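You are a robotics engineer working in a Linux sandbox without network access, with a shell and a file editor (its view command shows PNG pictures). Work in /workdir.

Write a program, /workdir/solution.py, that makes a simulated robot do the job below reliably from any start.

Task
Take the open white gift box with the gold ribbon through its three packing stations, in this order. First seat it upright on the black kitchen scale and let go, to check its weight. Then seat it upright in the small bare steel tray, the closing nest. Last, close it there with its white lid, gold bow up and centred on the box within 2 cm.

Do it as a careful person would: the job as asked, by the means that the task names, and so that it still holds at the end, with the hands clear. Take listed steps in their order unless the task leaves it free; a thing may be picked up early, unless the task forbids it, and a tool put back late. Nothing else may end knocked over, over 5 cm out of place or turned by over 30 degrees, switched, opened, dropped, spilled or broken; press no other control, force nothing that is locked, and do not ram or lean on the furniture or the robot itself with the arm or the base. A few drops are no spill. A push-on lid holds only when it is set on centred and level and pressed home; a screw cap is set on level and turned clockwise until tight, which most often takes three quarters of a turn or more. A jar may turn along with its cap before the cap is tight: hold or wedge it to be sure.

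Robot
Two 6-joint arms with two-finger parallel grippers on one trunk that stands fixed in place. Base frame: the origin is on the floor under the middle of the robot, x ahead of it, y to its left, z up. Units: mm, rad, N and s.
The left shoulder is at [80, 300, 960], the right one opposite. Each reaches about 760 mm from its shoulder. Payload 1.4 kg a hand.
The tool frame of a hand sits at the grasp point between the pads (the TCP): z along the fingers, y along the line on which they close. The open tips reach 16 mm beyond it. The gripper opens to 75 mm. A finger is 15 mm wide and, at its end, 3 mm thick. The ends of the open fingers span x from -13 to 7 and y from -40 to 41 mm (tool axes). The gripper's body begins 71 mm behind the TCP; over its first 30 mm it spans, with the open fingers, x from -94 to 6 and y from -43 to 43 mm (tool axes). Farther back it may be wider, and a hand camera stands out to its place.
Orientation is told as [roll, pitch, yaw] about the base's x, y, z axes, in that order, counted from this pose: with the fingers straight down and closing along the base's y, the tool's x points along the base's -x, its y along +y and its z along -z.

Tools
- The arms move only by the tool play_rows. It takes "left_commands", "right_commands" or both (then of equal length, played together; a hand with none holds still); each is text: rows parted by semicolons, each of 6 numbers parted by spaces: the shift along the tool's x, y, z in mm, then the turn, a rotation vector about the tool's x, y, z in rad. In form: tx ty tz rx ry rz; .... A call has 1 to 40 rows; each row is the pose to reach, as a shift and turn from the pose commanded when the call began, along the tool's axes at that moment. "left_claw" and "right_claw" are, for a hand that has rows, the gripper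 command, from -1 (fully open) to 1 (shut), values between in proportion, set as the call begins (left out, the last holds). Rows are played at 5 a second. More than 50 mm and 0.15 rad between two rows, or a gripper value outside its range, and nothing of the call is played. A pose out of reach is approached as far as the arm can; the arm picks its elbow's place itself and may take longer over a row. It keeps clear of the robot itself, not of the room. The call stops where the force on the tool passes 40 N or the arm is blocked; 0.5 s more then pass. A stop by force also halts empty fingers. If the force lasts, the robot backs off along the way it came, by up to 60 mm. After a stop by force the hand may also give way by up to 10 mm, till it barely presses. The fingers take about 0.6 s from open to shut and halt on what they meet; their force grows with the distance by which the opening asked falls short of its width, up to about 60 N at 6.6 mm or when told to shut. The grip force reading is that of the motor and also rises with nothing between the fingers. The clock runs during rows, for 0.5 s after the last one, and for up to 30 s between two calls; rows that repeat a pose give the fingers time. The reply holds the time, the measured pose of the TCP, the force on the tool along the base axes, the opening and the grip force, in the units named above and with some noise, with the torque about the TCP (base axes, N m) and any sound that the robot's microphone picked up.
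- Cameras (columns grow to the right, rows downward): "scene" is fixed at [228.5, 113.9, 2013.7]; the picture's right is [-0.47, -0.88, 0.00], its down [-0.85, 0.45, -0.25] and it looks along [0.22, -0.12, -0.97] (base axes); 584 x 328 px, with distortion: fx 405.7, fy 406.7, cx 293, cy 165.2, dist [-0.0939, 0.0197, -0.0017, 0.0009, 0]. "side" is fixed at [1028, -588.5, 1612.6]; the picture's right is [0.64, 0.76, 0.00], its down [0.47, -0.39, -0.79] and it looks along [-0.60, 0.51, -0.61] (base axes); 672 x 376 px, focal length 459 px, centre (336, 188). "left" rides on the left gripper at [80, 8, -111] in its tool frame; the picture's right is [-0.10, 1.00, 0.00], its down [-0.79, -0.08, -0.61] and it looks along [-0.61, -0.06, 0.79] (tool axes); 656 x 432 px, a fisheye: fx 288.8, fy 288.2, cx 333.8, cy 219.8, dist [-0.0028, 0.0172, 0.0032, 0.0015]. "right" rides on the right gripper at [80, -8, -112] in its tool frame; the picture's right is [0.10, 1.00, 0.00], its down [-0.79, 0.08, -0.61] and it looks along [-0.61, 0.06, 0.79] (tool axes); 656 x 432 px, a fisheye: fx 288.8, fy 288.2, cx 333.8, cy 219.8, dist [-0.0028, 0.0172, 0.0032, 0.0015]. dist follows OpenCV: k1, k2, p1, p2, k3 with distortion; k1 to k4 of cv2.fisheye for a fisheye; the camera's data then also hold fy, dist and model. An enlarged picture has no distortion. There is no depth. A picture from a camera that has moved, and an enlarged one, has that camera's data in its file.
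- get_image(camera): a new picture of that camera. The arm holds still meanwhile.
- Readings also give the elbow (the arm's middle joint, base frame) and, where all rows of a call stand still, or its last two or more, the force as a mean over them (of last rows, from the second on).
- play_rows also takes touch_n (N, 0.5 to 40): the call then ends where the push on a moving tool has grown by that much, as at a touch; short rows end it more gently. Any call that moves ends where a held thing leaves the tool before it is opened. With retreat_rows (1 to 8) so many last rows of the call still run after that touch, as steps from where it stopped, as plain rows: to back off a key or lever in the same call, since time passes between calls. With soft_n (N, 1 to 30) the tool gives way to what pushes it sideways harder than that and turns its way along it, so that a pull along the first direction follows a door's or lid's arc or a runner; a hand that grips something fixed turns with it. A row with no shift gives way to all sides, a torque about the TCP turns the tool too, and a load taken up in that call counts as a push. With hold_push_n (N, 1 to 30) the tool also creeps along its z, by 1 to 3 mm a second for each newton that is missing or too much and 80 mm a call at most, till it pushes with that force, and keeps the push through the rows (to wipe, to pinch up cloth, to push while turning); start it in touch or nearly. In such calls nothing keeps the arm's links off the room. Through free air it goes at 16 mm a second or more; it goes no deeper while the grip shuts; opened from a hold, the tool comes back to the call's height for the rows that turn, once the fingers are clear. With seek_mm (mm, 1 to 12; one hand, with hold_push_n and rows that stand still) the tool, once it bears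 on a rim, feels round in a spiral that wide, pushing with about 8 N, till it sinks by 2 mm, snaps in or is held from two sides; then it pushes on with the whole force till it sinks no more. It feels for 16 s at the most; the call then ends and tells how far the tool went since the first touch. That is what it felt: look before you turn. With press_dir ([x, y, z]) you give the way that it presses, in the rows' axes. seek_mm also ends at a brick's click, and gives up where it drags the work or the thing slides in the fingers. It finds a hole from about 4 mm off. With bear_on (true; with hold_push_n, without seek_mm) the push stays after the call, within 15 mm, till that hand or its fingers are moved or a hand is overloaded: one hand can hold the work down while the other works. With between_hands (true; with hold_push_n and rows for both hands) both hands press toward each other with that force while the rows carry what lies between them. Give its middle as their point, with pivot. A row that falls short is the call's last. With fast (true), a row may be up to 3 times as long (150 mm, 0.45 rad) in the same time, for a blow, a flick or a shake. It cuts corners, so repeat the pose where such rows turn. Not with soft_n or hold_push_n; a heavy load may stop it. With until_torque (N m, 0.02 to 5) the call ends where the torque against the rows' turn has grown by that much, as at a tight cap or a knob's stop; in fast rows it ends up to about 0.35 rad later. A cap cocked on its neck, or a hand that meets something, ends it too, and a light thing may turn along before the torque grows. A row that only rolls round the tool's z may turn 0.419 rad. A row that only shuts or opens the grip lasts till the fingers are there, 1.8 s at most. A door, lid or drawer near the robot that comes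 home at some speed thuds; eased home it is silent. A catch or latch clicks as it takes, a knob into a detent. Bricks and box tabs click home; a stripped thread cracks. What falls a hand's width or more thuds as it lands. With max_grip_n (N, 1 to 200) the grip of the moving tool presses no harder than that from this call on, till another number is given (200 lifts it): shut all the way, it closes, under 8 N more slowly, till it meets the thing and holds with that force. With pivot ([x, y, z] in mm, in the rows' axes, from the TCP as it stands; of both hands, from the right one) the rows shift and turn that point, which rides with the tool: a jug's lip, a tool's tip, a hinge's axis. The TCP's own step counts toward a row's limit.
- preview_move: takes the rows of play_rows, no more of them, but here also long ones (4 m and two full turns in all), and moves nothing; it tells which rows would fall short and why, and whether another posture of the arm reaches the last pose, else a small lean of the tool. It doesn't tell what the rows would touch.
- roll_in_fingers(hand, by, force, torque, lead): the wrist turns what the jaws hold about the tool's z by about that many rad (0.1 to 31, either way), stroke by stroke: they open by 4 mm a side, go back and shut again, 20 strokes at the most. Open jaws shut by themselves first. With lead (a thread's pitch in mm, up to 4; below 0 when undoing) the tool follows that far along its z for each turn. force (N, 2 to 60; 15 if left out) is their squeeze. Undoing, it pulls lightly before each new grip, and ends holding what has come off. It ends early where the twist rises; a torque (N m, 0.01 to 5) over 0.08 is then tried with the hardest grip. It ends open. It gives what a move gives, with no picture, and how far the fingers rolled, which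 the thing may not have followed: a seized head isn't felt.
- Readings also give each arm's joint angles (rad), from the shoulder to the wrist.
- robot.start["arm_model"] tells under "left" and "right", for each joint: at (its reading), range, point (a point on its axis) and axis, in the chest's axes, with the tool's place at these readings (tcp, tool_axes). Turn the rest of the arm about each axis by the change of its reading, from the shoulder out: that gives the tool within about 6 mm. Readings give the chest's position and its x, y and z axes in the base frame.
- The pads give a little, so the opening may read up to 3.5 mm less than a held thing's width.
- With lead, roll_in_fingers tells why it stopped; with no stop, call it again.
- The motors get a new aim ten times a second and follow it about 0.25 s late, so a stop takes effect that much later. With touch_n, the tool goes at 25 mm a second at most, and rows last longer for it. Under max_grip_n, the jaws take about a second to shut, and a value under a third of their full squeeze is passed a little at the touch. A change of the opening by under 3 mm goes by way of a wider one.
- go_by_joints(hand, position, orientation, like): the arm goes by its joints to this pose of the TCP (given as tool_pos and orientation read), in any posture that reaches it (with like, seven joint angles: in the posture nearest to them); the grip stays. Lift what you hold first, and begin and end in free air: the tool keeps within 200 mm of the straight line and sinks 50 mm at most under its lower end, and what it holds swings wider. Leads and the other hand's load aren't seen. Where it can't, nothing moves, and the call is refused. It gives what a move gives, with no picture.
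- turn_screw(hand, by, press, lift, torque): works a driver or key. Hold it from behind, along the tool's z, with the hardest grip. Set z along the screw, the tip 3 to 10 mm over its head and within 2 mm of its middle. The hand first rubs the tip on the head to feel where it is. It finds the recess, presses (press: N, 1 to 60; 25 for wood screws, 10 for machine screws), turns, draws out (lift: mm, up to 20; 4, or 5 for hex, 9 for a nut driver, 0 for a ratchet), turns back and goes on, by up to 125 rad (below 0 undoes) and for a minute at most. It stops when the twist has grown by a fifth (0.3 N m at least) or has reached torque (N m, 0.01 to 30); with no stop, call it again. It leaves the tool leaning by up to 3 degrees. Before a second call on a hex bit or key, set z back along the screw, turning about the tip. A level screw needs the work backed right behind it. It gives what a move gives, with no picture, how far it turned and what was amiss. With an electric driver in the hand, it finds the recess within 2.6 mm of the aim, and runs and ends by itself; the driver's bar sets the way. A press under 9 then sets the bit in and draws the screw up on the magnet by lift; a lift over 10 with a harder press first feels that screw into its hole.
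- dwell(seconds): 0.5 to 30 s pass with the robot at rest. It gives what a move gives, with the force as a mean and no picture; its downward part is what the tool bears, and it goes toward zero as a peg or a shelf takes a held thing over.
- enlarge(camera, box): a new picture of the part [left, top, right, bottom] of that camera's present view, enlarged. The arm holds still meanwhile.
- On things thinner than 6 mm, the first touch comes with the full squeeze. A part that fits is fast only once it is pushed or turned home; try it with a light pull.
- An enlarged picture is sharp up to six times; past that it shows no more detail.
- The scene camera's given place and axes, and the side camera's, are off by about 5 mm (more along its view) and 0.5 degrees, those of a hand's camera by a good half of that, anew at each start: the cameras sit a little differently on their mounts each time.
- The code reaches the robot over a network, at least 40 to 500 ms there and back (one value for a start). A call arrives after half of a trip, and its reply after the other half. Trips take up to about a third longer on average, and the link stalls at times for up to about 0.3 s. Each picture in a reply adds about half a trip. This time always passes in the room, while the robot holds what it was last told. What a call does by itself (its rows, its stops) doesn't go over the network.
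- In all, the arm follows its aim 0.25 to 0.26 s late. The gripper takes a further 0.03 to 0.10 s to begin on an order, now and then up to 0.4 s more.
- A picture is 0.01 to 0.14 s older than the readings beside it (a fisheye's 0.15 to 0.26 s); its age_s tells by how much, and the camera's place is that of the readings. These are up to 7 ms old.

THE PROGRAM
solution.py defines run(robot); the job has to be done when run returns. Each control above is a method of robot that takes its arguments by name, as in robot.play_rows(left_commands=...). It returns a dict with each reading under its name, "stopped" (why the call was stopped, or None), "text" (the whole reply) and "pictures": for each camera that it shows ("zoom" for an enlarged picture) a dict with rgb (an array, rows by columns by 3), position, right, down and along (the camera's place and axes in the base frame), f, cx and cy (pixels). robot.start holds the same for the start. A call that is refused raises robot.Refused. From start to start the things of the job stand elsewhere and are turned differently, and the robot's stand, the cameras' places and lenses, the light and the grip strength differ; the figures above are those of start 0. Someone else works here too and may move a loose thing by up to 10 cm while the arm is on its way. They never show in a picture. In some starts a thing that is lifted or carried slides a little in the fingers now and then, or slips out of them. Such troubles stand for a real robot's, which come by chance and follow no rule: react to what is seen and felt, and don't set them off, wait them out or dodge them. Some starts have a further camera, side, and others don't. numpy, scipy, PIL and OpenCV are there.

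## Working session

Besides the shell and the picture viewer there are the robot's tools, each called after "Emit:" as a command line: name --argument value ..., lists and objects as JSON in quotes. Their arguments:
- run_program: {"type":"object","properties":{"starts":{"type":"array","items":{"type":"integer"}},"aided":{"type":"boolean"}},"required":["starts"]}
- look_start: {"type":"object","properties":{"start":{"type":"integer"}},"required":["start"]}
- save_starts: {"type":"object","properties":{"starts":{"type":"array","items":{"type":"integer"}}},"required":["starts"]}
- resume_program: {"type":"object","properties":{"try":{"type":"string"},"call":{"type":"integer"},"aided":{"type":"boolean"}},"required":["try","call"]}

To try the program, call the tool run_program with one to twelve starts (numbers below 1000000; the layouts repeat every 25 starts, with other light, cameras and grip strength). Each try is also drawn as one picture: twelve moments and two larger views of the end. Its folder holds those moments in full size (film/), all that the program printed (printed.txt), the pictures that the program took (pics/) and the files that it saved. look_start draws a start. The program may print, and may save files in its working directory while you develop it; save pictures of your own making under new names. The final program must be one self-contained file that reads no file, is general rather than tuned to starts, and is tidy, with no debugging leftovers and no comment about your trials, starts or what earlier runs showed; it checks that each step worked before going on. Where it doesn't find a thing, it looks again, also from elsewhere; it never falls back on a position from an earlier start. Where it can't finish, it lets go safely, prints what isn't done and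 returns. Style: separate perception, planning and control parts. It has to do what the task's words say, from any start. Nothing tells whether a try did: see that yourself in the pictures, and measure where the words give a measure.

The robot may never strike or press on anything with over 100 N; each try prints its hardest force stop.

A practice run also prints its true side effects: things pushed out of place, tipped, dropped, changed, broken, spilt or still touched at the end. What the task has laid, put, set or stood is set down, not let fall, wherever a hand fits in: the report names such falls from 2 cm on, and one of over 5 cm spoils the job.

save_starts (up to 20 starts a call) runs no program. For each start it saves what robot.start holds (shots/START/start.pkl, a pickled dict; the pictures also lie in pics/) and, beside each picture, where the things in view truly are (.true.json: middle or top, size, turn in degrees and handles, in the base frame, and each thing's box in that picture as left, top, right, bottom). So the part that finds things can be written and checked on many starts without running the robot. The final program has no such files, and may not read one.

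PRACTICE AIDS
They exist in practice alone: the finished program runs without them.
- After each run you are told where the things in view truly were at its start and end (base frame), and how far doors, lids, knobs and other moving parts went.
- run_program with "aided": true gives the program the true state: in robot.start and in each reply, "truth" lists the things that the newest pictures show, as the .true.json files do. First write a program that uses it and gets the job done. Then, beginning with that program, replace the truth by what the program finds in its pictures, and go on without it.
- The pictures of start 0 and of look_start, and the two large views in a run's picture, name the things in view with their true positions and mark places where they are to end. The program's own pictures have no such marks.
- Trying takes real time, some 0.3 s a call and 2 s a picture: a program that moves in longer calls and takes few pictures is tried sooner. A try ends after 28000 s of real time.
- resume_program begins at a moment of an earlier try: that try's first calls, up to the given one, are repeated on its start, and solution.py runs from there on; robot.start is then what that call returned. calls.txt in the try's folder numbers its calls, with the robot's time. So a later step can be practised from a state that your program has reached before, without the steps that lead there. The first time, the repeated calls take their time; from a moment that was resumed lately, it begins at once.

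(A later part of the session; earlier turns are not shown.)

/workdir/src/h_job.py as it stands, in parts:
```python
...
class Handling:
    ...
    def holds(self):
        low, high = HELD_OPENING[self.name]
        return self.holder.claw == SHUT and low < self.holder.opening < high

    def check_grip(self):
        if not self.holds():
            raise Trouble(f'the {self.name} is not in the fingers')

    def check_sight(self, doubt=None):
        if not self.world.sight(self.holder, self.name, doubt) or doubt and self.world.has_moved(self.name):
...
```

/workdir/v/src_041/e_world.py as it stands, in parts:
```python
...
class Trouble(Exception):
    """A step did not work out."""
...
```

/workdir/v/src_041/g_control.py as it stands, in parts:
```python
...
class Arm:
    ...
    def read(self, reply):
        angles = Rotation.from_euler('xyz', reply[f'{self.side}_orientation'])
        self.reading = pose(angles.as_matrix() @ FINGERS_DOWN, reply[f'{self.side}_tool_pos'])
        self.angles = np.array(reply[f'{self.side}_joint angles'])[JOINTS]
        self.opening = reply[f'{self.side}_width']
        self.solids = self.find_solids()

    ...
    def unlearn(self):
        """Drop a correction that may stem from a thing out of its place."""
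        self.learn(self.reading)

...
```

```bash
cd /workdir; rm dev/inject; python3 - <<'E'
p='src/h_job.py'; s=open(p).read()
s=s.replace("""        if not self.holds():
            raise Trouble(f'the {self.name} is not in the fingers')
""","""        if not self.holds():
            self.holder.unlearn()
            raise Trouble(f'the {self.name} is not in the fingers')
""")
open(p,'w').write(s)
E
dev/build.sh clean; cat src/f_plan.py src/d_solids.py
```

```text
1828 solution.py

# ================================================================ planning

FINGERS_DOWN = np.diag([-1.0, 1.0, -1.0])
JOINTS = [0, 1, 3, 4, 5, 6]
STRETCHED_ELBOW, STEADY_ELBOW, ELBOW_CREEP = 0.3, 0.6, 0.008
EXACT_POSES, AMPLE_MARGIN = 3, 0.2
BOX_GRIP_DEPTH = 30.0
BOW_SKEWS = (0, 12, -12, 22, -22, 32, -32, 42, -42)
HOOK_LEAN, HOOK_SLOPE, HOOK_PUSH = 4 * DEG, 0.5, 2.0


def tool_pose(position, heading, tilt):
    """Fingers tilted forward from straight down, toward heading, closing level."""
    return pose(turn(UP * heading) @ turn((0, -tilt, 0)) @ FINGERS_DOWN, position)


def backed(tool, distance, rise=0.0):
    return shifted(tool, -tool[:3, 2] * distance + UP * rise)


def between(start, end, count):
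    step = difference(end, start)
    return [nudged(start, step * share) for share in np.linspace(0, 1, count + 1)[1:]]


class Chain:
    """The kinematics of one arm, for many poses at once."""

    def __init__(self, start, side):
        model = start['arm_model'][side]
        chest = pose(np.array(start['chest axes']).T, start['chest position'])
        self.zero = np.array(model['at'])[JOINTS]
        self.limits = np.array(model['range'])[JOINTS]
        self.limits[2, 0] = STRETCHED_ELBOW
        self.points = carry_points(chest, np.array(model['point'])[JOINTS])
        self.axes = unit(np.array(model['axis'])[JOINTS] @ chest[:3, :3].T)
        axes = Rotation.from_matrix(np.array(model['tool_axes']).T).as_matrix()
        self.tool = chest @ pose(axes, model['tcp'])
        self.span = np.linalg.norm(np.diff(self.points[1:4], axis=0), axis=1).sum() - 3

    def bearing(self, positions):
        away = np.asarray(positions) - self.points[0]
        return np.arctan2(away[..., 1], away[..., 0])

    def forward(self, angles):
        """Tool poses, and each joint's place and axis, for rows of joint angles."""
        frames, places, axes = np.tile(np.eye(4), (len(angles), 1, 1)), [], []
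        for point, axis, change in zip(self.points, self.axes, (angles - self.zero).T):
            places.append(frames[:, :3, :3] @ point + frames[:, :3, 3])
            axes.append(frames[:, :3, :3] @ axis)
            joint = np.tile(np.eye(4), (len(angles), 1, 1))
            joint[:, :3, :3] = turn(change[:, None] * axis)
            joint[:, :3, 3] = point - joint[:, :3, :3] @ point
            frames = frames @ joint
        return frames @ self.tool, np.stack(places, axis=1), np.stack(axes, axis=1)

    def solve(self, goals):
        """Joint angles for tool poses, and each one's margin (below 0: out of reach).

        The margin is the least of the angles left to the joints' limits and the dm left to stretch;
        for a pose that is missed it falls further with the miss."""
        goals = np.asarray(goals)
        angles = np.tile([0, 0.3, 1.5, 0.8, np.pi / 2, 0], (len(goals), 1))
        angles[:, 0] = self.bearing(goals[:, :3, 3]) * self.axes[0, 2]
        for _ in range(25):
            tools, places, axes = self.forward(angles)
            twist = turn_vector(goals[:, :3, :3] @ tools[:, :3, :3].transpose(0, 2, 1))
            error = np.c_[goals[:, :3, 3] - tools[:, :3, 3], 200 * twist]
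            slopes = np.dstack([np.cross(axes, tools[:, None, :3, 3] - places), 200 * axes])
            steps = np.linalg.solve(slopes @ slopes.transpose(0, 2, 1) + 50 * np.eye(6),
                                    slopes @ error[..., None])[..., 0]
            angles += steps * 0.4 / np.maximum(np.abs(steps).max(axis=1, keepdims=True), 0.4)
            angles = np.clip(angles, self.limits[:, 0] - 0.15, self.limits[:, 1] + 0.15)
        margins = np.minimum(angles - self.limits[:, 0], self.limits[:, 1] - angles).min(axis=1)
        margins = np.minimum(margins, (self.span - np.linalg.norm(places[:, 3] - places[:, 1], axis=1)) / 100)
        miss = np.linalg.norm(error, axis=1)
        return angles, np.where(miss < 1, margins, np.minimum(margins, 0) - miss / 100)

    def elbows(self, tools):
        """The elbow's bend for each pose, as far as it is so slight that the hand gets unsteady."""
        return np.minimum(self.solve(tools)[0][:, 2], STEADY_ELBOW)

    def toward(self, tool, shift, least_elbow=STRETCHED_ELBOW):
        """The tool shifted by as much of shift as the arm can reach."""
        options = [shifted(tool, shift * share) for share in np.linspace(0, 1, 7)]
        angles, margins = self.solve(options)
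        return options[max(np.flatnonzero((margins > 0) & (angles[:, 2] > least_elbow)), default=0)]

    def drawn_in(self, tool, most):
        """The tool pose, drawn ever farther toward the shoulder."""
        outward = turn(UP * self.bearing(tool[:3, 3]))[:, 0]
        return [shifted(tool, -outward * pull) for pull in range(0, most + 1, 3)]

    def higher(self, tool, rise):
        """The tool raised as far as the arm can, drawn in where the elbow would get unsteady."""
        options = self.drawn_in(shifted(tool, UP * rise), 36)
        return self.toward(tool, difference(options[np.argmax(self.elbows(options))], tool)[:3])

    def within_reach(self, tools):
        """The tool poses, drawn toward the shoulder where a little of that helps, and the least margin."""
        options = [self.drawn_in(tool, 24) for tool in tools]
        margins = self.solve(np.concatenate(options))[1].reshape(len(tools), -1)
        choices = np.argmax(margins > -0.02, axis=1)
        return [row[k] for row, k in zip(options, choices)], margins[np.arange(len(tools)), choices].min()

    def slowed(self, start, tools):
        """The way through the tool poses, in finer steps near full stretch, where a quick hand strays."""
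        counts = np.abs(np.diff(self.elbows([start, *tools]))) // ELBOW_CREEP + 1
        return [step for before, after, count in zip([start, *tools], tools, counts)
                for step in between(before, after, int(count))]

    def link_solids(self, angles):
        places = self.forward(np.array([angles]))[1][0]
        return [link_solid(places[a], places[b], radius)
                for a, b, radius in ((1, 2, 40), (2, 3, 38), (3, 4, 38), (4, 5, 34))]

    def raised(self, tool, z):
        """The tool at least at height z, tilted forward as far as the arm needs to get there."""
        high = shifted(tool, UP * max(z - tool[2, 3], 0))
        across = turn(UP * self.bearing(tool[:3, 3]))[:, 1]
        options = [nudged(high, np.r_[0, 0, 0, -across * tilt * DEG]) for tilt in range(0, 41, 5)]
        return options[np.argmax(np.minimum(self.solve(options)[1], 0.12))]

    def rest_pose(self):
        """Drawn in and turned outward, clear of the bench and of the view from above."""
        heading = np.sign(self.points[0, 1]) * 35 * DEG
        position = self.points[0] + 210 * turn(UP * heading)[:, 0]
        return tool_pose((*position[:2], BENCH_Z + 180), heading, 25 * DEG)

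    def search_poses(self):
        """Raised poses whose camera looks over this arm's side of the bench and over its middle."""
        headings = np.sign(self.points[0, 1]) * np.array([15, -35]) * DEG
        return [tool_pose((*(self.points[0] + 290 * turn(UP * heading)[:, 0])[:2], BENCH_Z + 250),
                          heading, 35 * DEG) for heading in headings]


# A way to move a thing: the arm that does it, the tool's pose in the thing's frame, the turn that
# the closing fingers give the thing, its goal, the corner that goes down first, the height at which
# its foot travels, and the least margin and the tightness of the arm's reach.
Plan = namedtuple('Plan', 'arm grasp skew goal corner lift_z margin tightness merit')


def box_grasps():
    """Pinches on the middle of a wall, the fingers leaning along it and clear of the next wall."""
    for tilt in np.arange(35, 61, 5) * DEG:
        depth = min(BOX_GRIP_DEPTH, BOX_HALF / np.tan(tilt) - 7 / np.sin(tilt) - 10)
        for out in SIDES:
            spot = out * (BOX_HALF - BOX_WALL / 2) + UP * (BOX_HEIGHT - depth)
            for heading in np.arctan2(out[1], out[0]) + np.array([-90, 90]) * DEG:
                yield tool_pose(spot, heading, tilt)


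def bow_grasps():
    """Pinches across the bow's knot, with the fingertips just clear of the lid."""
    for tilt in np.arange(25, 56, 5) * DEG:
        tips_below = 16 * np.cos(tilt) + 7 * np.sin(tilt)
        for heading in (BOW_TURN, BOW_TURN + np.pi):
            spot = UP * (LID_SKIRT + 2 + tips_below) - turn(UP * heading)[:, 0] * 5
            yield tool_pose(spot, heading, tilt)


def turned(degrees):
    return upright(0, 0, 0, degrees * DEG)


def quarter_turns(frame):
    return [frame @ turned(90 * k) for k in range(4)]


def seat_poses(seat, variant):
    """The poses of a square thing on a seat, in a variant: slid along it (mm) and twisted (degrees)."""
    slide, twist = variant
    return quarter_turns(seat @ upright(slide, 0, 0, twist * DEG))


def lifted(frame, z):
    return upright(*frame[:2, 3], z, yaw_of(frame))


def travel_height(name, start, goal, lowest, obstacles):
    """The least height for the thing's foot, from lowest up, that clears the things on its way."""
    goal = min(quarter_turns(goal), key=lambda frame: abs(wrap(yaw_of(frame) - yaw_of(start))))
    for z in lowest + np.arange(0, 150, 15):
        way = between(lifted(start, z), lifted(goal, z), 6)
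        if clearance([s for frame in way for s in thing_solids(name, frame)], obstacles) > 20:
            break
    return z


def leading_corner(name, seat, shoulder):
    """The lid goes down with the corner nearest to the shoulder first; the box goes down level."""
    return np.sign(carry_points(inverse(seat), shoulder)) * (1, 1, 0) * (name == 'lid')


def over_seat(seat, corner, height):
    """A thing's pose on its way down, at a height above its seat.

    The leading corner dips outside the box's rim and drifts inward, so that the two sides of the
    skirt next to it catch the box and centre it. Once all four sides overlap, the lid levels out."""
    caught = LID_OVERLAP - 2
    share = ramp(height, 6, caught)
    drift = HOOK_SLOPE * (max(height, caught) - LID_OVERLAP) - HOOK_PUSH
    return seat @ pose(turn(np.cross(UP, corner) * HOOK_LEAN * share), corner * drift * share + UP * height)


def key_poses(start, goal, corner, lift_z, grasp):
    """Tool poses of a carry: first EXACT_POSES that must be met, then those passed on the way."""
    frames = (start, goal, shifted(goal, UP * 20),
              lifted(start, lift_z), over_seat(goal, corner, lift_z - goal[2, 3]))
    return [frame @ grasp for frame in frames]


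def tightness_of(margins):
    """The sum of what the margins of reach lack of an ample one."""
    return np.maximum(AMPLE_MARGIN - margins, 0).sum()


def plan_transfer(arm, name, place, skew, goals, lift_z, obstacles):
    """The arm's best plan to reach a thing at its place and take it to one of the goals, or None."""
    def faces_away(tool):
        heading = np.arctan2(tool[1, 2], tool[0, 2])
        return abs(wrap(heading - arm.chain.bearing(tool[:3, 3]))) < 85 * DEG and abs(heading) < 105 * DEG

    start, ways, routes = place @ skew, [], []
    for grasp in box_grasps() if name == 'box' else bow_grasps():
        for goal in goals:
            if faces_away(start @ grasp) and faces_away(goal @ grasp):
                corner = leading_corner(name, goal, arm.chain.points[0])
                ways.append((grasp, skew, goal, corner, lift_z))
                routes.append(key_poses(start, goal, corner, lift_z, grasp)
                              + [backed(end @ grasp, 70) for end in (start, goal)])
    options = []
    for way, route, margins in zip(ways, routes, arm.margins(routes) if routes else []):
        tilt, swing = np.arccos(-way[0][2, 2]), np.linalg.norm(difference(way[2], start)[3:])
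        margin, tightness = margins.min(), tightness_of(margins)
        merit = np.clip(margin, AMPLE_MARGIN, 0.42) - tightness - 0.5 * abs(tilt - 43 * DEG) - 0.03 * swing
        if margin > -0.35:
            options.append((Plan(arm, *way, margin, tightness, merit), route))
    for plan, route in sorted(options, key=lambda option: -option[0].merit):
        hand = [solid for tool in route for solid in hand_solids(tool)]
        if arm.can_carry(route, -0.03) and clearance(hand, obstacles + [BENCH_SOLID]) > 12:
            return plan
    return None


def plan_moves(arms, name, start, seat, variants, lift_z, obstacles):
    """Plans for a transfer, best first.

    Where reach is short, the bow is gripped askew, or the thing is set down in another of the variants."""
    plans = []
    for skew, variant, arm in product(BOW_SKEWS if name == 'lid' else (0,), variants, arms):
        plan = plan_transfer(arm, name, start, turned(skew), seat_poses(seat, variant), lift_z, obstacles)
        if plan is not None:
            oddness = np.abs((skew, *variant)).sum()
            plans.append((round(plan.tightness * 20), oddness, -plan.merit, plan))
    return [ranked[-1] for ranked in sorted(plans, key=lambda ranked: ranked[:3])]


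def plan_lookout(chain, mount, spot, busy, obstacles, scene_eye):
    """A tool pose whose camera sees the spot from the side, out of the busy arm's way."""
    ring = np.array([spot + 95 * turn(UP * a)[:, 0] + UP * z
                     for a in np.arange(12) * 30 * DEG for z in (-50, 50)])
    options = []
    for bearing in np.arange(-180, 180, 12) * DEG:
        for distance in (300, 340, 390, 440, 500, 560):
            eye = spot - turn(UP * bearing)[:, 0] * distance
            eye[2] = BENCH_Z + 205
            for glance in (-20 * DEG, 0, 20 * DEG):
                tool = tool_pose((0, 0, 0), bearing + glance, 48 * DEG)
                tool[:3, 3] = eye - tool[:3, :3] @ mount[:3, 3]
                if tool[0, 3] < spot[0] + 20 and eye[0] > 200:
                    options.append((tool, eye, distance / 500 + abs(glance) / 4))
    best, best_cost = None, np.inf
    for (tool, eye, cost), angles, margin in zip(options, *chain.solve([o[0] for o in options])):
        cost += max(0.3 - margin, 0)
        if margin < 0.1 or cost > best_cost:
            continue
        solids = hand_solids(tool) + finger_solids(tool, 75) + chain.link_solids(angles)
        cost += behind(busy, eye, ring, 5).mean() + 2 * behind(solids, scene_eye, ring, 10).mean()
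        if cost < best_cost and clearance(solids, obstacles) > 40:
            gap = clearance(solids, busy)
            cost += max(110 - gap, 0) / 200
            if gap > 55 and cost < best_cost:
                best, best_cost = tool, cost
    return best


# ================================================================ geometry: solids

# A cuboid between the corners low and high of its frame.
Solid = namedtuple('Solid', 'frame low high')
THING_SOLIDS = {
    'box': [((-BOX_HALF, -BOX_HALF, 0), (BOX_HALF, BOX_HALF, BOX_HEIGHT))],
    'lid': [((-LID_HALF, -LID_HALF, 0), (LID_HALF, LID_HALF, LID_SKIRT)),
            ((-47, -14, LID_SKIRT), (47, 14, BOW_TOP))],
    'tray': [((-TRAY_HALF[0], y - 1, 0), (TRAY_HALF[0], y + 1, TRAY_RIM)) for y in (-69, 69)]
            + [((x - 1, -TRAY_HALF[1], 0), (x + 1, TRAY_HALF[1], TRAY_RIM)) for x in (-99, 99)],
    'scale': [((-SCALE_HALF[0], -SCALE_HALF[1], 0), (*SCALE_HALF, SCALE_TOP))],
}
BENCH_SOLID = Solid(pose(), np.array([BENCH_AREA[0][0], -1500, 0]), np.array([1500, 1500, BENCH_Z]))


def thing_solids(name, frame):
    return [Solid(frame, np.array(low), np.array(high)) for low, high in THING_SOLIDS[name]]


def finger_solids(tool, opening):
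    solids = []
    for back, thickness, low_z, high_z in ((-15, 7, -12, 16), (-45, 15, -42, -12), (-94, 28, -78, -42)):
        for side in (-1, 1):
            near, far = sorted((side * opening / 2, side * (opening / 2 + thickness)))
            solids.append(Solid(tool, np.array([back, near, low_z]), np.array([7, far, high_z])))
    return solids


def hand_solids(tool):
    """The gripper's body, its motor, and the hand camera with its stalk."""
    return [Solid(tool, np.array(low), np.array(high)) for low, high in (
        ((-94, -50, -101), (6, 50, -71)), ((-76, -33, -175), (-11, 33, -101)),
        ((62, -26, -142), (104, 26, -108)), ((-11, -14, -150), (62, 14, -120)))]


def link_solid(start, end, radius):
    along = unit(end - start)
    across = unit(np.cross(along, (0.1, 1.0, 0.0)))
    frame = pose(np.column_stack([along, across, np.cross(along, across)]), start)
    length = np.linalg.norm(end - start)
    return Solid(frame, np.full(3, -radius), np.array([length + radius, radius, radius]))


def clearance(solids, others):
    """Roughly the smallest gap between two sets of solids."""
    grid = np.stack(np.meshgrid(*[np.linspace(0, 1, 4)] * 3), axis=-1).reshape(-1, 3)
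    points = np.vstack([carry_points(s.frame, s.low + grid * (s.high - s.low)) for s in solids])
    gap = np.inf
    for other in others:
        local = carry_points(inverse(other.frame), points)
        gap = min(gap, np.linalg.norm(local - np.clip(local, other.low, other.high), axis=1).min())
    return gap


def behind(solids, eye, points, margin):
    """Which of the points the solids hide from eye."""
    if not solids:
        return np.zeros(len(points), bool)
    frames, lows, highs = (np.array(column) for column in zip(*solids))
    origins = (eye - frames[:, None, :3, 3]) @ frames[:, :3, :3]
    rays = (points - eye) @ frames[:, :3, :3] + 1e-9
    crossings = (np.stack([lows - margin, highs + margin])[:, :, None] - origins) / rays
    enter, leave = crossings.min(axis=0).max(axis=2), crossings.max(axis=0).min(axis=2)
    return np.any((enter < leave) & (enter > 0) & (enter < 1), axis=0)
```

```bash
cd /workdir; cat src/b_percept.py src/c_find.py
```

```text
# ================================================================ perception: pictures

def camera_pose(picture):
    axes = np.column_stack([picture['right'], picture['down'], picture['along']])
    return pose(Rotation.from_matrix(axes).as_matrix(), picture['position'])


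class Body:
    """A camera or a thing whose pose is estimated; doubt is the spread of the guess per axis."""

    def __init__(self, guess, shift=0.0, turning=0.0, edges=None):
        self.edges = edges
        self.expect(guess, shift, turning)

    def expect(self, guess, shift=0.0, turning=0.0):
        self.pose, self.guess = guess.copy(), guess.copy()
        self.doubt = np.r_[np.broadcast_to(shift, 3), np.broadcast_to(turning, 3)].astype(float)

    def fix(self):
        self.expect(self.pose)


class View:
    """A picture with its lens; camera is the Body that says where it was taken from."""

    def __init__(self, picture, camera):
        self.camera = camera
        self.rgb = cv2.GaussianBlur(np.asarray(picture['rgb'], np.float32), (0, 0), 0.7)
        self.size = np.array(self.rgb.shape[1::-1])
        self.focal = np.array([picture['f'], picture.get('fy', picture['f'])])
        self.centre = np.array([picture['cx'], picture['cy']]) - 0.5
        self.model, self.dist = picture.get('model'), picture.get('dist')
        self.free = np.ones(self.rgb.shape[:2], np.uint8)

    def project(self, points):
        """Pixels of base-frame points; far outside the picture for points it cannot see."""
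        local = carry_points(inverse(self.camera.pose), points)
        aside = np.maximum(np.hypot(local[..., 0], local[..., 1]), 1e-9)
        angle = np.arctan2(aside, local[..., 2])
        if self.model == 'fisheye':
            radius = angle * (1 + sum(k * angle ** (2 * i + 2) for i, k in enumerate(self.dist)))
            flat = local[..., :2] * (radius / aside)[..., None]
            seen = angle < 64 * DEG
        else:
            flat = local[..., :2] / np.maximum(local[..., 2:], 1e-3)
            seen = angle < (58 if self.model == 'radial' else 80) * DEG
            if self.model == 'radial':
                k1, k2, p1, p2, k3 = self.dist
                x, y = flat[..., 0], flat[..., 1]
                r2 = x * x + y * y
                gain = 1 + r2 * (k1 + r2 * (k2 + r2 * k3))
                flat = np.stack([x * gain + 2 * p1 * x * y + p2 * (r2 + 2 * x * x),
                                 y * gain + p1 * (r2 + 2 * y * y) + 2 * p2 * x * y], axis=-1)
        return np.where(seen[..., None], flat * self.focal + self.centre, -1e4)

    def shows(self, pixels, margin=2):
        return np.all((pixels >= margin) & (pixels <= self.size - 1 - margin), axis=-1)

    def without(self, things, width_mm):
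        """The same view, in which the edges of these things are on offer to no other."""
        view, eye = copy(self), self.camera.pose[:3, 3]
        view.free = self.free.copy()
        for thing in things:
            width = max(round(width_mm * self.focal[0] / np.linalg.norm(thing.pose[:3, 3] - eye)), 2)
            for edge in thing.edges(carry_points(inverse(thing.pose), eye)):
                ends = self.project(carry_points(thing.pose, [edge.start, edge.end]))
                if ends.min() > -1e3:
                    cv2.line(view.free, *np.rint(ends).astype(int).tolist(), 0, width)
        return view

    def offers(self, pixels):
        """At which of a two-dimensional array of pixels an edge may be looked for."""
        return self.shows(pixels) * cv2.remap(self.free, pixels.astype(np.float32), None, cv2.INTER_NEAREST)

    def sample(self, pixels):
        """Colours at a two-dimensional array of pixels."""
        return cv2.remap(self.rgb, pixels.astype(np.float32), None, cv2.INTER_LINEAR,
                         borderMode=cv2.BORDER_REPLICATE)


def ramp(value, zero, one):
    return np.clip((value - zero) / (one - zero), 0, 1)


def warmth(rgb):
    """About 0 for white, grey and black, 0.9 for the wood and more for gold."""
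    return np.log((rgb[..., 0] + 12) / (rgb[..., 2] + 12))


def goldness(rgb):
    red, green, blue = np.moveaxis(rgb + 12, -1, 0)
    return ramp(np.log(green / blue) - 1.3 * np.log(red / green), 0.2, 0.45)


# ================================================================ perception: shapes

# A straight edge in its thing's frame; inside is a point on the side that has the named look.
Edge = namedtuple('Edge', 'start end inside look')
SIDES = [np.array(d, float) for d in ((1, 0, 0), (0, 1, 0), (-1, 0, 0), (0, -1, 0))]


def side_edge(out, distance, half_length, height, inside, look):
    middle, along = out * distance + UP * height, np.cross(UP, out) * half_length
    return Edge(middle - along, middle + along, np.asarray(inside, float), look)


def box_edges(eye):
    """The box's outline and the inner edge of its near rim, as seen from eye."""
    middle = UP * BOX_HEIGHT / 2
    facing = [eye @ out > BOX_HALF for out in SIDES]
    edges = []
    for k, out in enumerate(SIDES):
        reach = BOX_HALF - 4
        if facing[k]:
            edges.append(side_edge(out, BOX_FOOT_HALF, reach, 0, middle, 'white'))
        if eye[2] < BOX_HEIGHT:
            if facing[k]:
                edges.append(side_edge(out, BOX_HALF, reach, BOX_HEIGHT, middle, 'white'))
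        elif facing[k]:
            edges.append(side_edge(out, BOX_HALF - BOX_WALL, reach, BOX_HEIGHT,
                                   out * 2 * BOX_HALF + UP * BOX_HEIGHT, 'rim'))
        else:
            edges.append(side_edge(out, BOX_HALF, reach, BOX_HEIGHT, middle, 'white'))
        if facing[k] != facing[(k + 1) % 4]:
            corner = out + SIDES[(k + 1) % 4]
            edges.append(Edge(corner * BOX_FOOT_HALF + UP * 4,
                              corner * BOX_HALF + UP * (BOX_HEIGHT - 4), middle, 'white'))
    return edges


def lid_edges(eye):
    """The lid's outline and the borders of the flat ribbon, which runs along its y."""
    middle = UP * LID_SKIRT / 2
    facing = [eye @ out > LID_HALF for out in SIDES]
    edges = []
    for k, out in enumerate(SIDES):
        reach = LID_HALF - LID_CORNER - 1
        if facing[k]:
            edges.append(side_edge(out, LID_HALF, reach, 0, middle, 'white'))
        if facing[k] == (eye[2] < LID_SKIRT):
            edges.append(side_edge(out, LID_HALF - 0.3, reach, LID_SKIRT - 0.3, middle, 'white'))
        if facing[k] != facing[(k + 1) % 4]:
            hub = (out + SIDES[(k + 1) % 4]) * (LID_HALF - LID_CORNER)
            across = unit(np.cross(UP, eye - hub))
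            foot = hub + across * LID_CORNER * np.sign(across @ hub)
            edges.append(Edge(foot + UP * 2, foot + UP * (LID_SKIRT - 3), middle, 'white'))
    for y in (-1, 1):
        for x in (-RIBBON_HALF, RIBBON_HALF):
            top = LID_SKIRT + 0.5
            if eye[2] > top + 10:
                edges.append(Edge(np.array([x, y * 28, top]), np.array([x, y * 66, top]),
                                  np.array([0, y * 47, top]), 'gold'))
            if eye[1] * y > LID_HALF + 20:
                face = y * (LID_HALF + 0.5)
                edges.append(Edge(np.array([x, face, 2]), np.array([x, face, LID_SKIRT - 3]),
                                  np.array([0, face, LID_SKIRT / 2]), 'gold'))
    return edges


def tray_edges(eye):
    return [side_edge(out, TRAY_HALF[k % 2], TRAY_HALF[1 - k % 2] - 12, TRAY_RIM, UP * TRAY_RIM, 'steel')
            for k, out in enumerate(SIDES)]


def scale_edges(eye):
    """The outline of the scale's rounded rim, but not where the dark underside shows below it."""
    edges = []
    for k, out in enumerate(SIDES):
        hub, hub_z = SCALE_HALF[k % 2] - SCALE_ROUNDING, SCALE_TOP - SCALE_ROUNDING
        slant = np.arctan2(eye @ out - hub, eye[2] - hub_z)
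        if slant < 42 * DEG:
            edges.append(side_edge(out, hub + SCALE_ROUNDING * np.cos(slant), SCALE_HALF[1 - k % 2] - 18,
                                   hub_z - SCALE_ROUNDING * np.sin(slant), UP * hub_z, 'dark'))
    return edges


# ================================================================ perception: fitting edges

# Points of an edge, the pixels where it was found (weight 0: not found), and which of the
# points lie white on white, where an edge may well not show.
Match = namedtuple('Match', 'view thing points pixels normals weights blank')


def paleness(rgb):
    return ramp(warmth(rgb), 0.55, 0.35) * ramp(rgb[..., 1], 50, 80)


def edge_strength(profiles, look):
    """How much each place on colour profiles (inside first) looks like an edge of that kind."""
    def at(step):
        return profiles[:, 3 + step:profiles.shape[1] - 3 + step]

    def fall(measure):
        return measure(at(-1)) - measure(at(1))

    inner, outer = at(-3), at(3)
    blue_fall = fall(lambda rgb: rgb[..., 2])
    if look == 'white':
        return np.maximum(blue_fall, -0.5 * blue_fall * ramp(warmth(outer), 0.45, 0.3)) * paleness(inner)
    if look == 'rim':
        return np.maximum(blue_fall, 0) * paleness(inner)
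    if look == 'gold':
        return np.maximum(-blue_fall, 0) * goldness(inner) * ramp(warmth(outer), 0.55, 0.35)
    if look == 'dark':
        return np.maximum(-fall(lambda rgb: rgb[..., 0]), 0) * ramp(warmth(inner), 0.6, 0.4)
    return np.maximum(-fall(lambda rgb: rgb[..., 0] - rgb[..., 2]), 0) \
        * ramp(warmth(outer) - warmth(inner), 0.05, 0.25)


def best_line(strength, reach):
    """Offsets along the straight line that gathers most edge strength, sample by sample."""
    count, width = strength.shape
    share = np.linspace(-0.5, 0.5, count)
    slants = np.arange(-reach, reach + 1)[:, None] * min(1.0, count / 12)
    lines = np.arange(width)[None, :, None] + (slants * share)[:, None, :]
    padded = np.pad(np.sqrt(strength), ((0, 0), (reach, reach)))
    score = padded[np.arange(count), np.rint(lines).astype(int) + reach].sum(axis=2)
    score *= 1 - 0.3 * ((np.arange(width) - reach) / reach) ** 2
    score *= 1 - 0.2 * (slants / reach) ** 2
    return lines[np.unravel_index(score.argmax(), score.shape)]


def match_edge(view, thing, edge, reach_mm, hidden):
    """Where the picture shows the edge, within reach_mm of where it is expected."""
    count = int(np.clip(np.linalg.norm(edge.end - edge.start) / 4, 6, 32))
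    points = edge.start + np.linspace(0, 1, count)[:, None] * (edge.end - edge.start)
    placed = carry_points(thing.pose, points)
    pixels = view.project(placed)
    tangents = unit(view.project(placed + unit(placed[-1] - placed[0])) - pixels)
    normals = tangents[:, ::-1] * (1, -1)
    inward = unit(carry_points(thing.pose, edge.inside) - placed)
    normals *= -np.sign(np.sum((view.project(placed + inward) - pixels) * normals))
    usable = view.shows(pixels, 4)
    if hidden is not None:
        usable &= ~hidden(view, thing, placed)
    if usable.sum() < 4 or np.ptp(pixels[usable], axis=0).max() < 6:
        return None
    scale = view.focal[0] / np.linalg.norm(placed - view.camera.pose[:3, 3], axis=1).mean()
    reach = int(np.clip(np.ceil(reach_mm * scale), 3, 70))
    lanes = pixels[:, None] + np.arange(-reach - 3, reach + 4)[:, None] * normals[:, None]
    profiles = np.mean([view.sample(lanes + k * tangents[:, None]) for k in (-2, -1, 0, 1, 2)], 0)
    strength = edge_strength(profiles, edge.look) * view.offers(lanes[:, 3:-3]) * usable[:, None]
    line = best_line(strength, reach)
    rows = np.arange(count)
    peak = np.argmax(strength * (np.abs(np.arange(2 * reach + 1) - line[:, None]) < 1.8), axis=1)
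    peak = np.clip(peak, 1, 2 * reach - 1)
    before, top, after = (strength[rows, peak + k] for k in (-1, 0, 1))
    found = (top > 7) & (top >= before) & (top >= after) & (np.abs(peak - line) < 1.8)
    offset = peak - reach + 0.5 * (after - before) / np.maximum(2 * top - before - after, 1e-3)
    noise = np.hypot(0.5, 0.25 * scale)
    weights = found * ramp(top, 0, 25) * (found.sum() >= 4) / (noise ** 2 * 4)
    seen = pixels + (offset * found)[:, None] * normals
    blank = paleness(profiles[:, [reach, reach + 6]]).min(axis=1) > 0.5
    return Match(view, thing, *(column[usable] for column in (points, seen, normals, weights, blank)))


def match_thing(view, thing, reach_mm, hidden=None):
    eye = carry_points(inverse(thing.pose), view.camera.pose[:3, 3])
    matches = (match_edge(view, thing, edge, reach_mm, hidden) for edge in thing.edges(eye))
    return [match for match in matches if match is not None]


def misfit(match):
    """Pixel errors of a match, their change per mm that a point moves, and the points."""
    placed = carry_points(match.thing.pose, match.points)
    pixels = match.view.project(placed + np.vstack([np.zeros(3), 0.1 * np.eye(3)])[:, None])
    across = np.sum((pixels - match.pixels) * match.normals, axis=2)
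    return across[0], (across[1:] - across[0]).T / 0.1, placed


def adjust(matches, tolerance_mm):
    """One robust least-squares step on all the doubtful cameras and things of the matches."""
    bodies = list({id(b): b for m in matches for b in (m.view.camera, m.thing)
                   if b.doubt.any()}.values())
    if not bodies:
        return
    doubt = np.maximum(np.concatenate([b.doubt for b in bodies]), 1e-7)
    normal = np.diag(doubt ** -2.0)
    pull = np.concatenate([difference(b.guess, b.pose) for b in bodies]) / doubt ** 2
    for match in matches:
        error, slope, placed = misfit(match)
        limit = np.maximum(tolerance_mm * np.linalg.norm(slope, axis=1), 0.7)
        weights = match.weights / (1 + (error / limit) ** 2) ** 2
        jacobian = np.zeros((len(error), len(doubt)))
        for k, body in enumerate(bodies):
            sign = (body is match.thing) - (body is match.view.camera)
            jacobian[:, 6 * k:6 * k + 6] = sign * np.c_[
                slope, np.cross(placed - body.pose[:3, 3], slope)]
        normal += jacobian.T @ (jacobian * weights[:, None])
        pull -= jacobian.T @ (weights * error)
    steps = doubt * np.linalg.solve(normal * np.outer(doubt, doubt), doubt * pull)
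    for body, step in zip(bodies, steps.reshape(-1, 6)):
        body.pose = nudged(body.pose, step)


def fit(pairs, reach_mm, hidden=None):
    """Fit (view, thing) pairs, coarse to fine. Gives each pair's share of confirmed outline."""
    reaches = [reach_mm]
    while reaches[-1] > 2:
        reaches.append(max(reaches[-1] * 0.55, 2))
    for reach in reaches + [2]:
        groups = [match_thing(view, thing, reach, hidden) for view, thing in pairs]
        for tolerance in (1.0, 0.6, 0.35):
            adjust([match for group in groups for match in group], tolerance * reach)
    return [support(group) for group in groups]


def confirmed(match):
    """Which of a match's points the picture shows where they should be."""
    error, slope, _ = misfit(match)
    return (np.abs(error) < np.maximum(1.2 * np.linalg.norm(slope, axis=1), 1.0)) & (match.weights > 0)


def support(matches):
    hits = total = 0
    for match in matches:
        near = confirmed(match)
        hits += near.sum()
        total += len(near) - 0.5 * np.sum(match.blank & ~near)
    return hits / max(total, 40)


def evidence(pairs, hidden):
    """How many outline points the pictures confirm, less those that they deny."""
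    total = 0
    for match in (match for view, thing in pairs for match in match_thing(view, thing, 2, hidden)):
        total += np.where(confirmed(match), 1, np.where(match.blank, -0.3, -1)).sum()
    return total

# ================================================================ perception: finding things

# half and height give the top outline; period is the turn after which the outline repeats.
Kind = namedtuple('Kind', 'edges half height period')
KINDS = {
    'box': Kind(box_edges, (BOX_HALF - 1, BOX_HALF - 1), BOX_HEIGHT, 90 * DEG),
    'lid': Kind(lid_edges, (LID_HALF, LID_HALF), LID_SKIRT, 90 * DEG),
    'tray': Kind(tray_edges, (TRAY_HALF[0] - 2, TRAY_HALF[1] - 2), TRAY_RIM, 180 * DEG),
    'scale': Kind(scale_edges, SCALE_HALF, SCALE_TOP, 180 * DEG),
}
MAP_STEP = 3.0


def plan_view(view, z):
    """The picture redrawn on the level plane z over the bench: colours and the cells' places."""
    (x0, x1), (y0, y1) = BENCH_AREA
    x, y = np.meshgrid(np.arange(x0 - 60, x1 + 60, MAP_STEP), np.arange(y0 - 60, y1 + 60, MAP_STEP))
    places = np.dstack([x, y, np.full_like(x, z)])
    pixels = view.project(places)
    return view.sample(pixels), places, view.shows(pixels)


def surface_looks(rgb, shown):
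    """Maps of how well each cell suits the top of each kind, judged against the bench's wood."""
    wood = np.median(rgb[shown & (warmth(rgb) > 0.45)], axis=0)
    neutral = ramp(warmth(rgb) / warmth(wood), 0.65, 0.4) * shown
    level = rgb[..., 0] / wood[0]
    gold = goldness(rgb) * shown
    return {'box': neutral * ramp(level, 0.3, 0.45) * ramp(level, 1.3, 1.1) - 5 * gold,
            'lid': neutral * ramp(level, 0.6, 0.85) + gold,
            'tray': neutral * ramp(level, 0.45, 0.7) - 5 * gold,
            'scale': neutral * (0.3 + 0.7 * ramp(level, 0.75, 0.5)),
            'gold': gold}


def gather(image, mask):
    """The image's mean under the mask, with the mask centred on each cell in turn."""
    return cv2.filter2D(image.astype(np.float32), -1, (mask / mask.sum()).astype(np.float32))


def candidates(view, name, floor_z=BENCH_Z, count=3):
    """The likeliest upright poses of a thing in an overview, with scores from 0 to 1."""
    kind = KINDS[name]
    rgb, places, shown = plan_view(view, floor_z + kind.height)
    looks = surface_looks(rgb, shown)
    slope_y, slope_x = np.gradient(rgb[..., 0 if name == 'scale' else 2])
    dx, dy = np.meshgrid(*[np.arange(-47, 48) * MAP_STEP] * 2)
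    best, best_yaw = np.zeros(shown.shape), np.zeros(shown.shape)
    for yaw in np.arange(0, kind.period, 4 * DEG):
        axes = turn(UP * yaw)[:2, :2].T
        local = [ax * dx + ay * dy for ax, ay in axes]
        sides = []
        for k, (ax, ay) in enumerate(axes):
            edge = ramp(np.abs(ax * slope_x + ay * slope_y) - np.abs(ay * slope_x - ax * slope_y), 2, 9)
            span = np.abs(local[1 - k]) < kind.half[1 - k] - 8
            sides += [gather(edge, span & (np.abs(local[k] - sign * kind.half[k]) < 3))
                      for sign in (-1, 1)]
        top = (np.abs(local[0]) < kind.half[0] - 6) & (np.abs(local[1]) < kind.half[1] - 6)
        score = (0.7 * np.mean(sides, axis=0) + 0.3 * np.min(sides, axis=0)) \
            * np.clip(gather(looks[name], top), 0, 1)
        best_yaw[score > best] = yaw
        best = np.maximum(best, score)
    if name == 'lid':
        best *= 0.2 + 0.8 * ramp(gather(looks['gold'], np.hypot(dx, dy) < 30), 0.0, 0.15)
    for axis, (low, high) in enumerate(BENCH_AREA):
        best *= (places[..., axis] > low) & (places[..., axis] < high)
    found = []
    for _ in range(count):
        cell = np.unravel_index(best.argmax(), best.shape)
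        found.append((best[cell], upright(*places[cell][:2], floor_z, best_yaw[cell])))
        best *= np.linalg.norm(places - places[cell], axis=2) > 40
    return found


def patch(view, frame, centre, half):
    """Colours on a small level rectangle of a thing."""
    x, y = np.meshgrid(np.linspace(-1, 1, 9) * half[0], np.linspace(-1, 1, 9) * half[1])
    return view.sample(view.project(carry_points(frame, np.dstack([x, y, 0 * x]) + centre)))


def settle_symmetry(view, name, frame):
    """Turn a pose so that the lid's ribbon runs along y, and the scale's display lies at -x.

    A scale stands with its display and its key toward whoever works at the bench."""
    def ribbon(option):
        return sum(goldness(patch(view, option, (0, y, LID_SKIRT), (5, 6))).mean() for y in (-60, 60))

    def facing(option):
        return option[0, 0]

    mark = {'lid': ribbon, 'scale': facing}.get(name)
    if mark is None:
        return frame
    return max(frame, frame @ upright(0, 0, 0, KINDS[name].period), key=mark)


def has_its_look(view, name, frame):
    """Whether the middle of the thing is gold for the lid, and neither gold nor wood otherwise."""
    colours = patch(view, frame, UP * KINDS[name].height, (80, 55) if name == 'tray' else (25, 25))
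    if name == 'lid':
        return goldness(colours).mean() > 0.15
    return np.median(warmth(colours)) < 0.5
```

```bash
cd /workdir; grep -n "debug\|truth\|open(\|pickle" solution.py; awk 'length>110' solution.py | wc -l; python3 -m pyflakes solution.py 2>&1 | head; python3 - <<'E'
import re,ast,collections
s=open('/workdir/solution.py').read()
t=ast.parse(s)
names=set()
for n in ast.walk(t):
    if isinstance(n,(ast.FunctionDef,ast.ClassDef)): names.add(n.name)
for n in t.body:
    if isinstance(n,ast.Assign):
        for x in ast.walk(n.targets[0]):
            if isinstance(x,ast.Name): names.add(x.id)
print([n for n in names if len(re.findall(r'\b'+n+r'\b',s))<2])
E
cp solution.py v/solution_043.py; rm -rf v/src_043; cp -r src v/src_043; md5sum solution.py
```

```text
0
python3.13: No module named pyflakes
['__getitem__']
75c91bb9265e20cb3e6228e44ccb6509  solution.py
```

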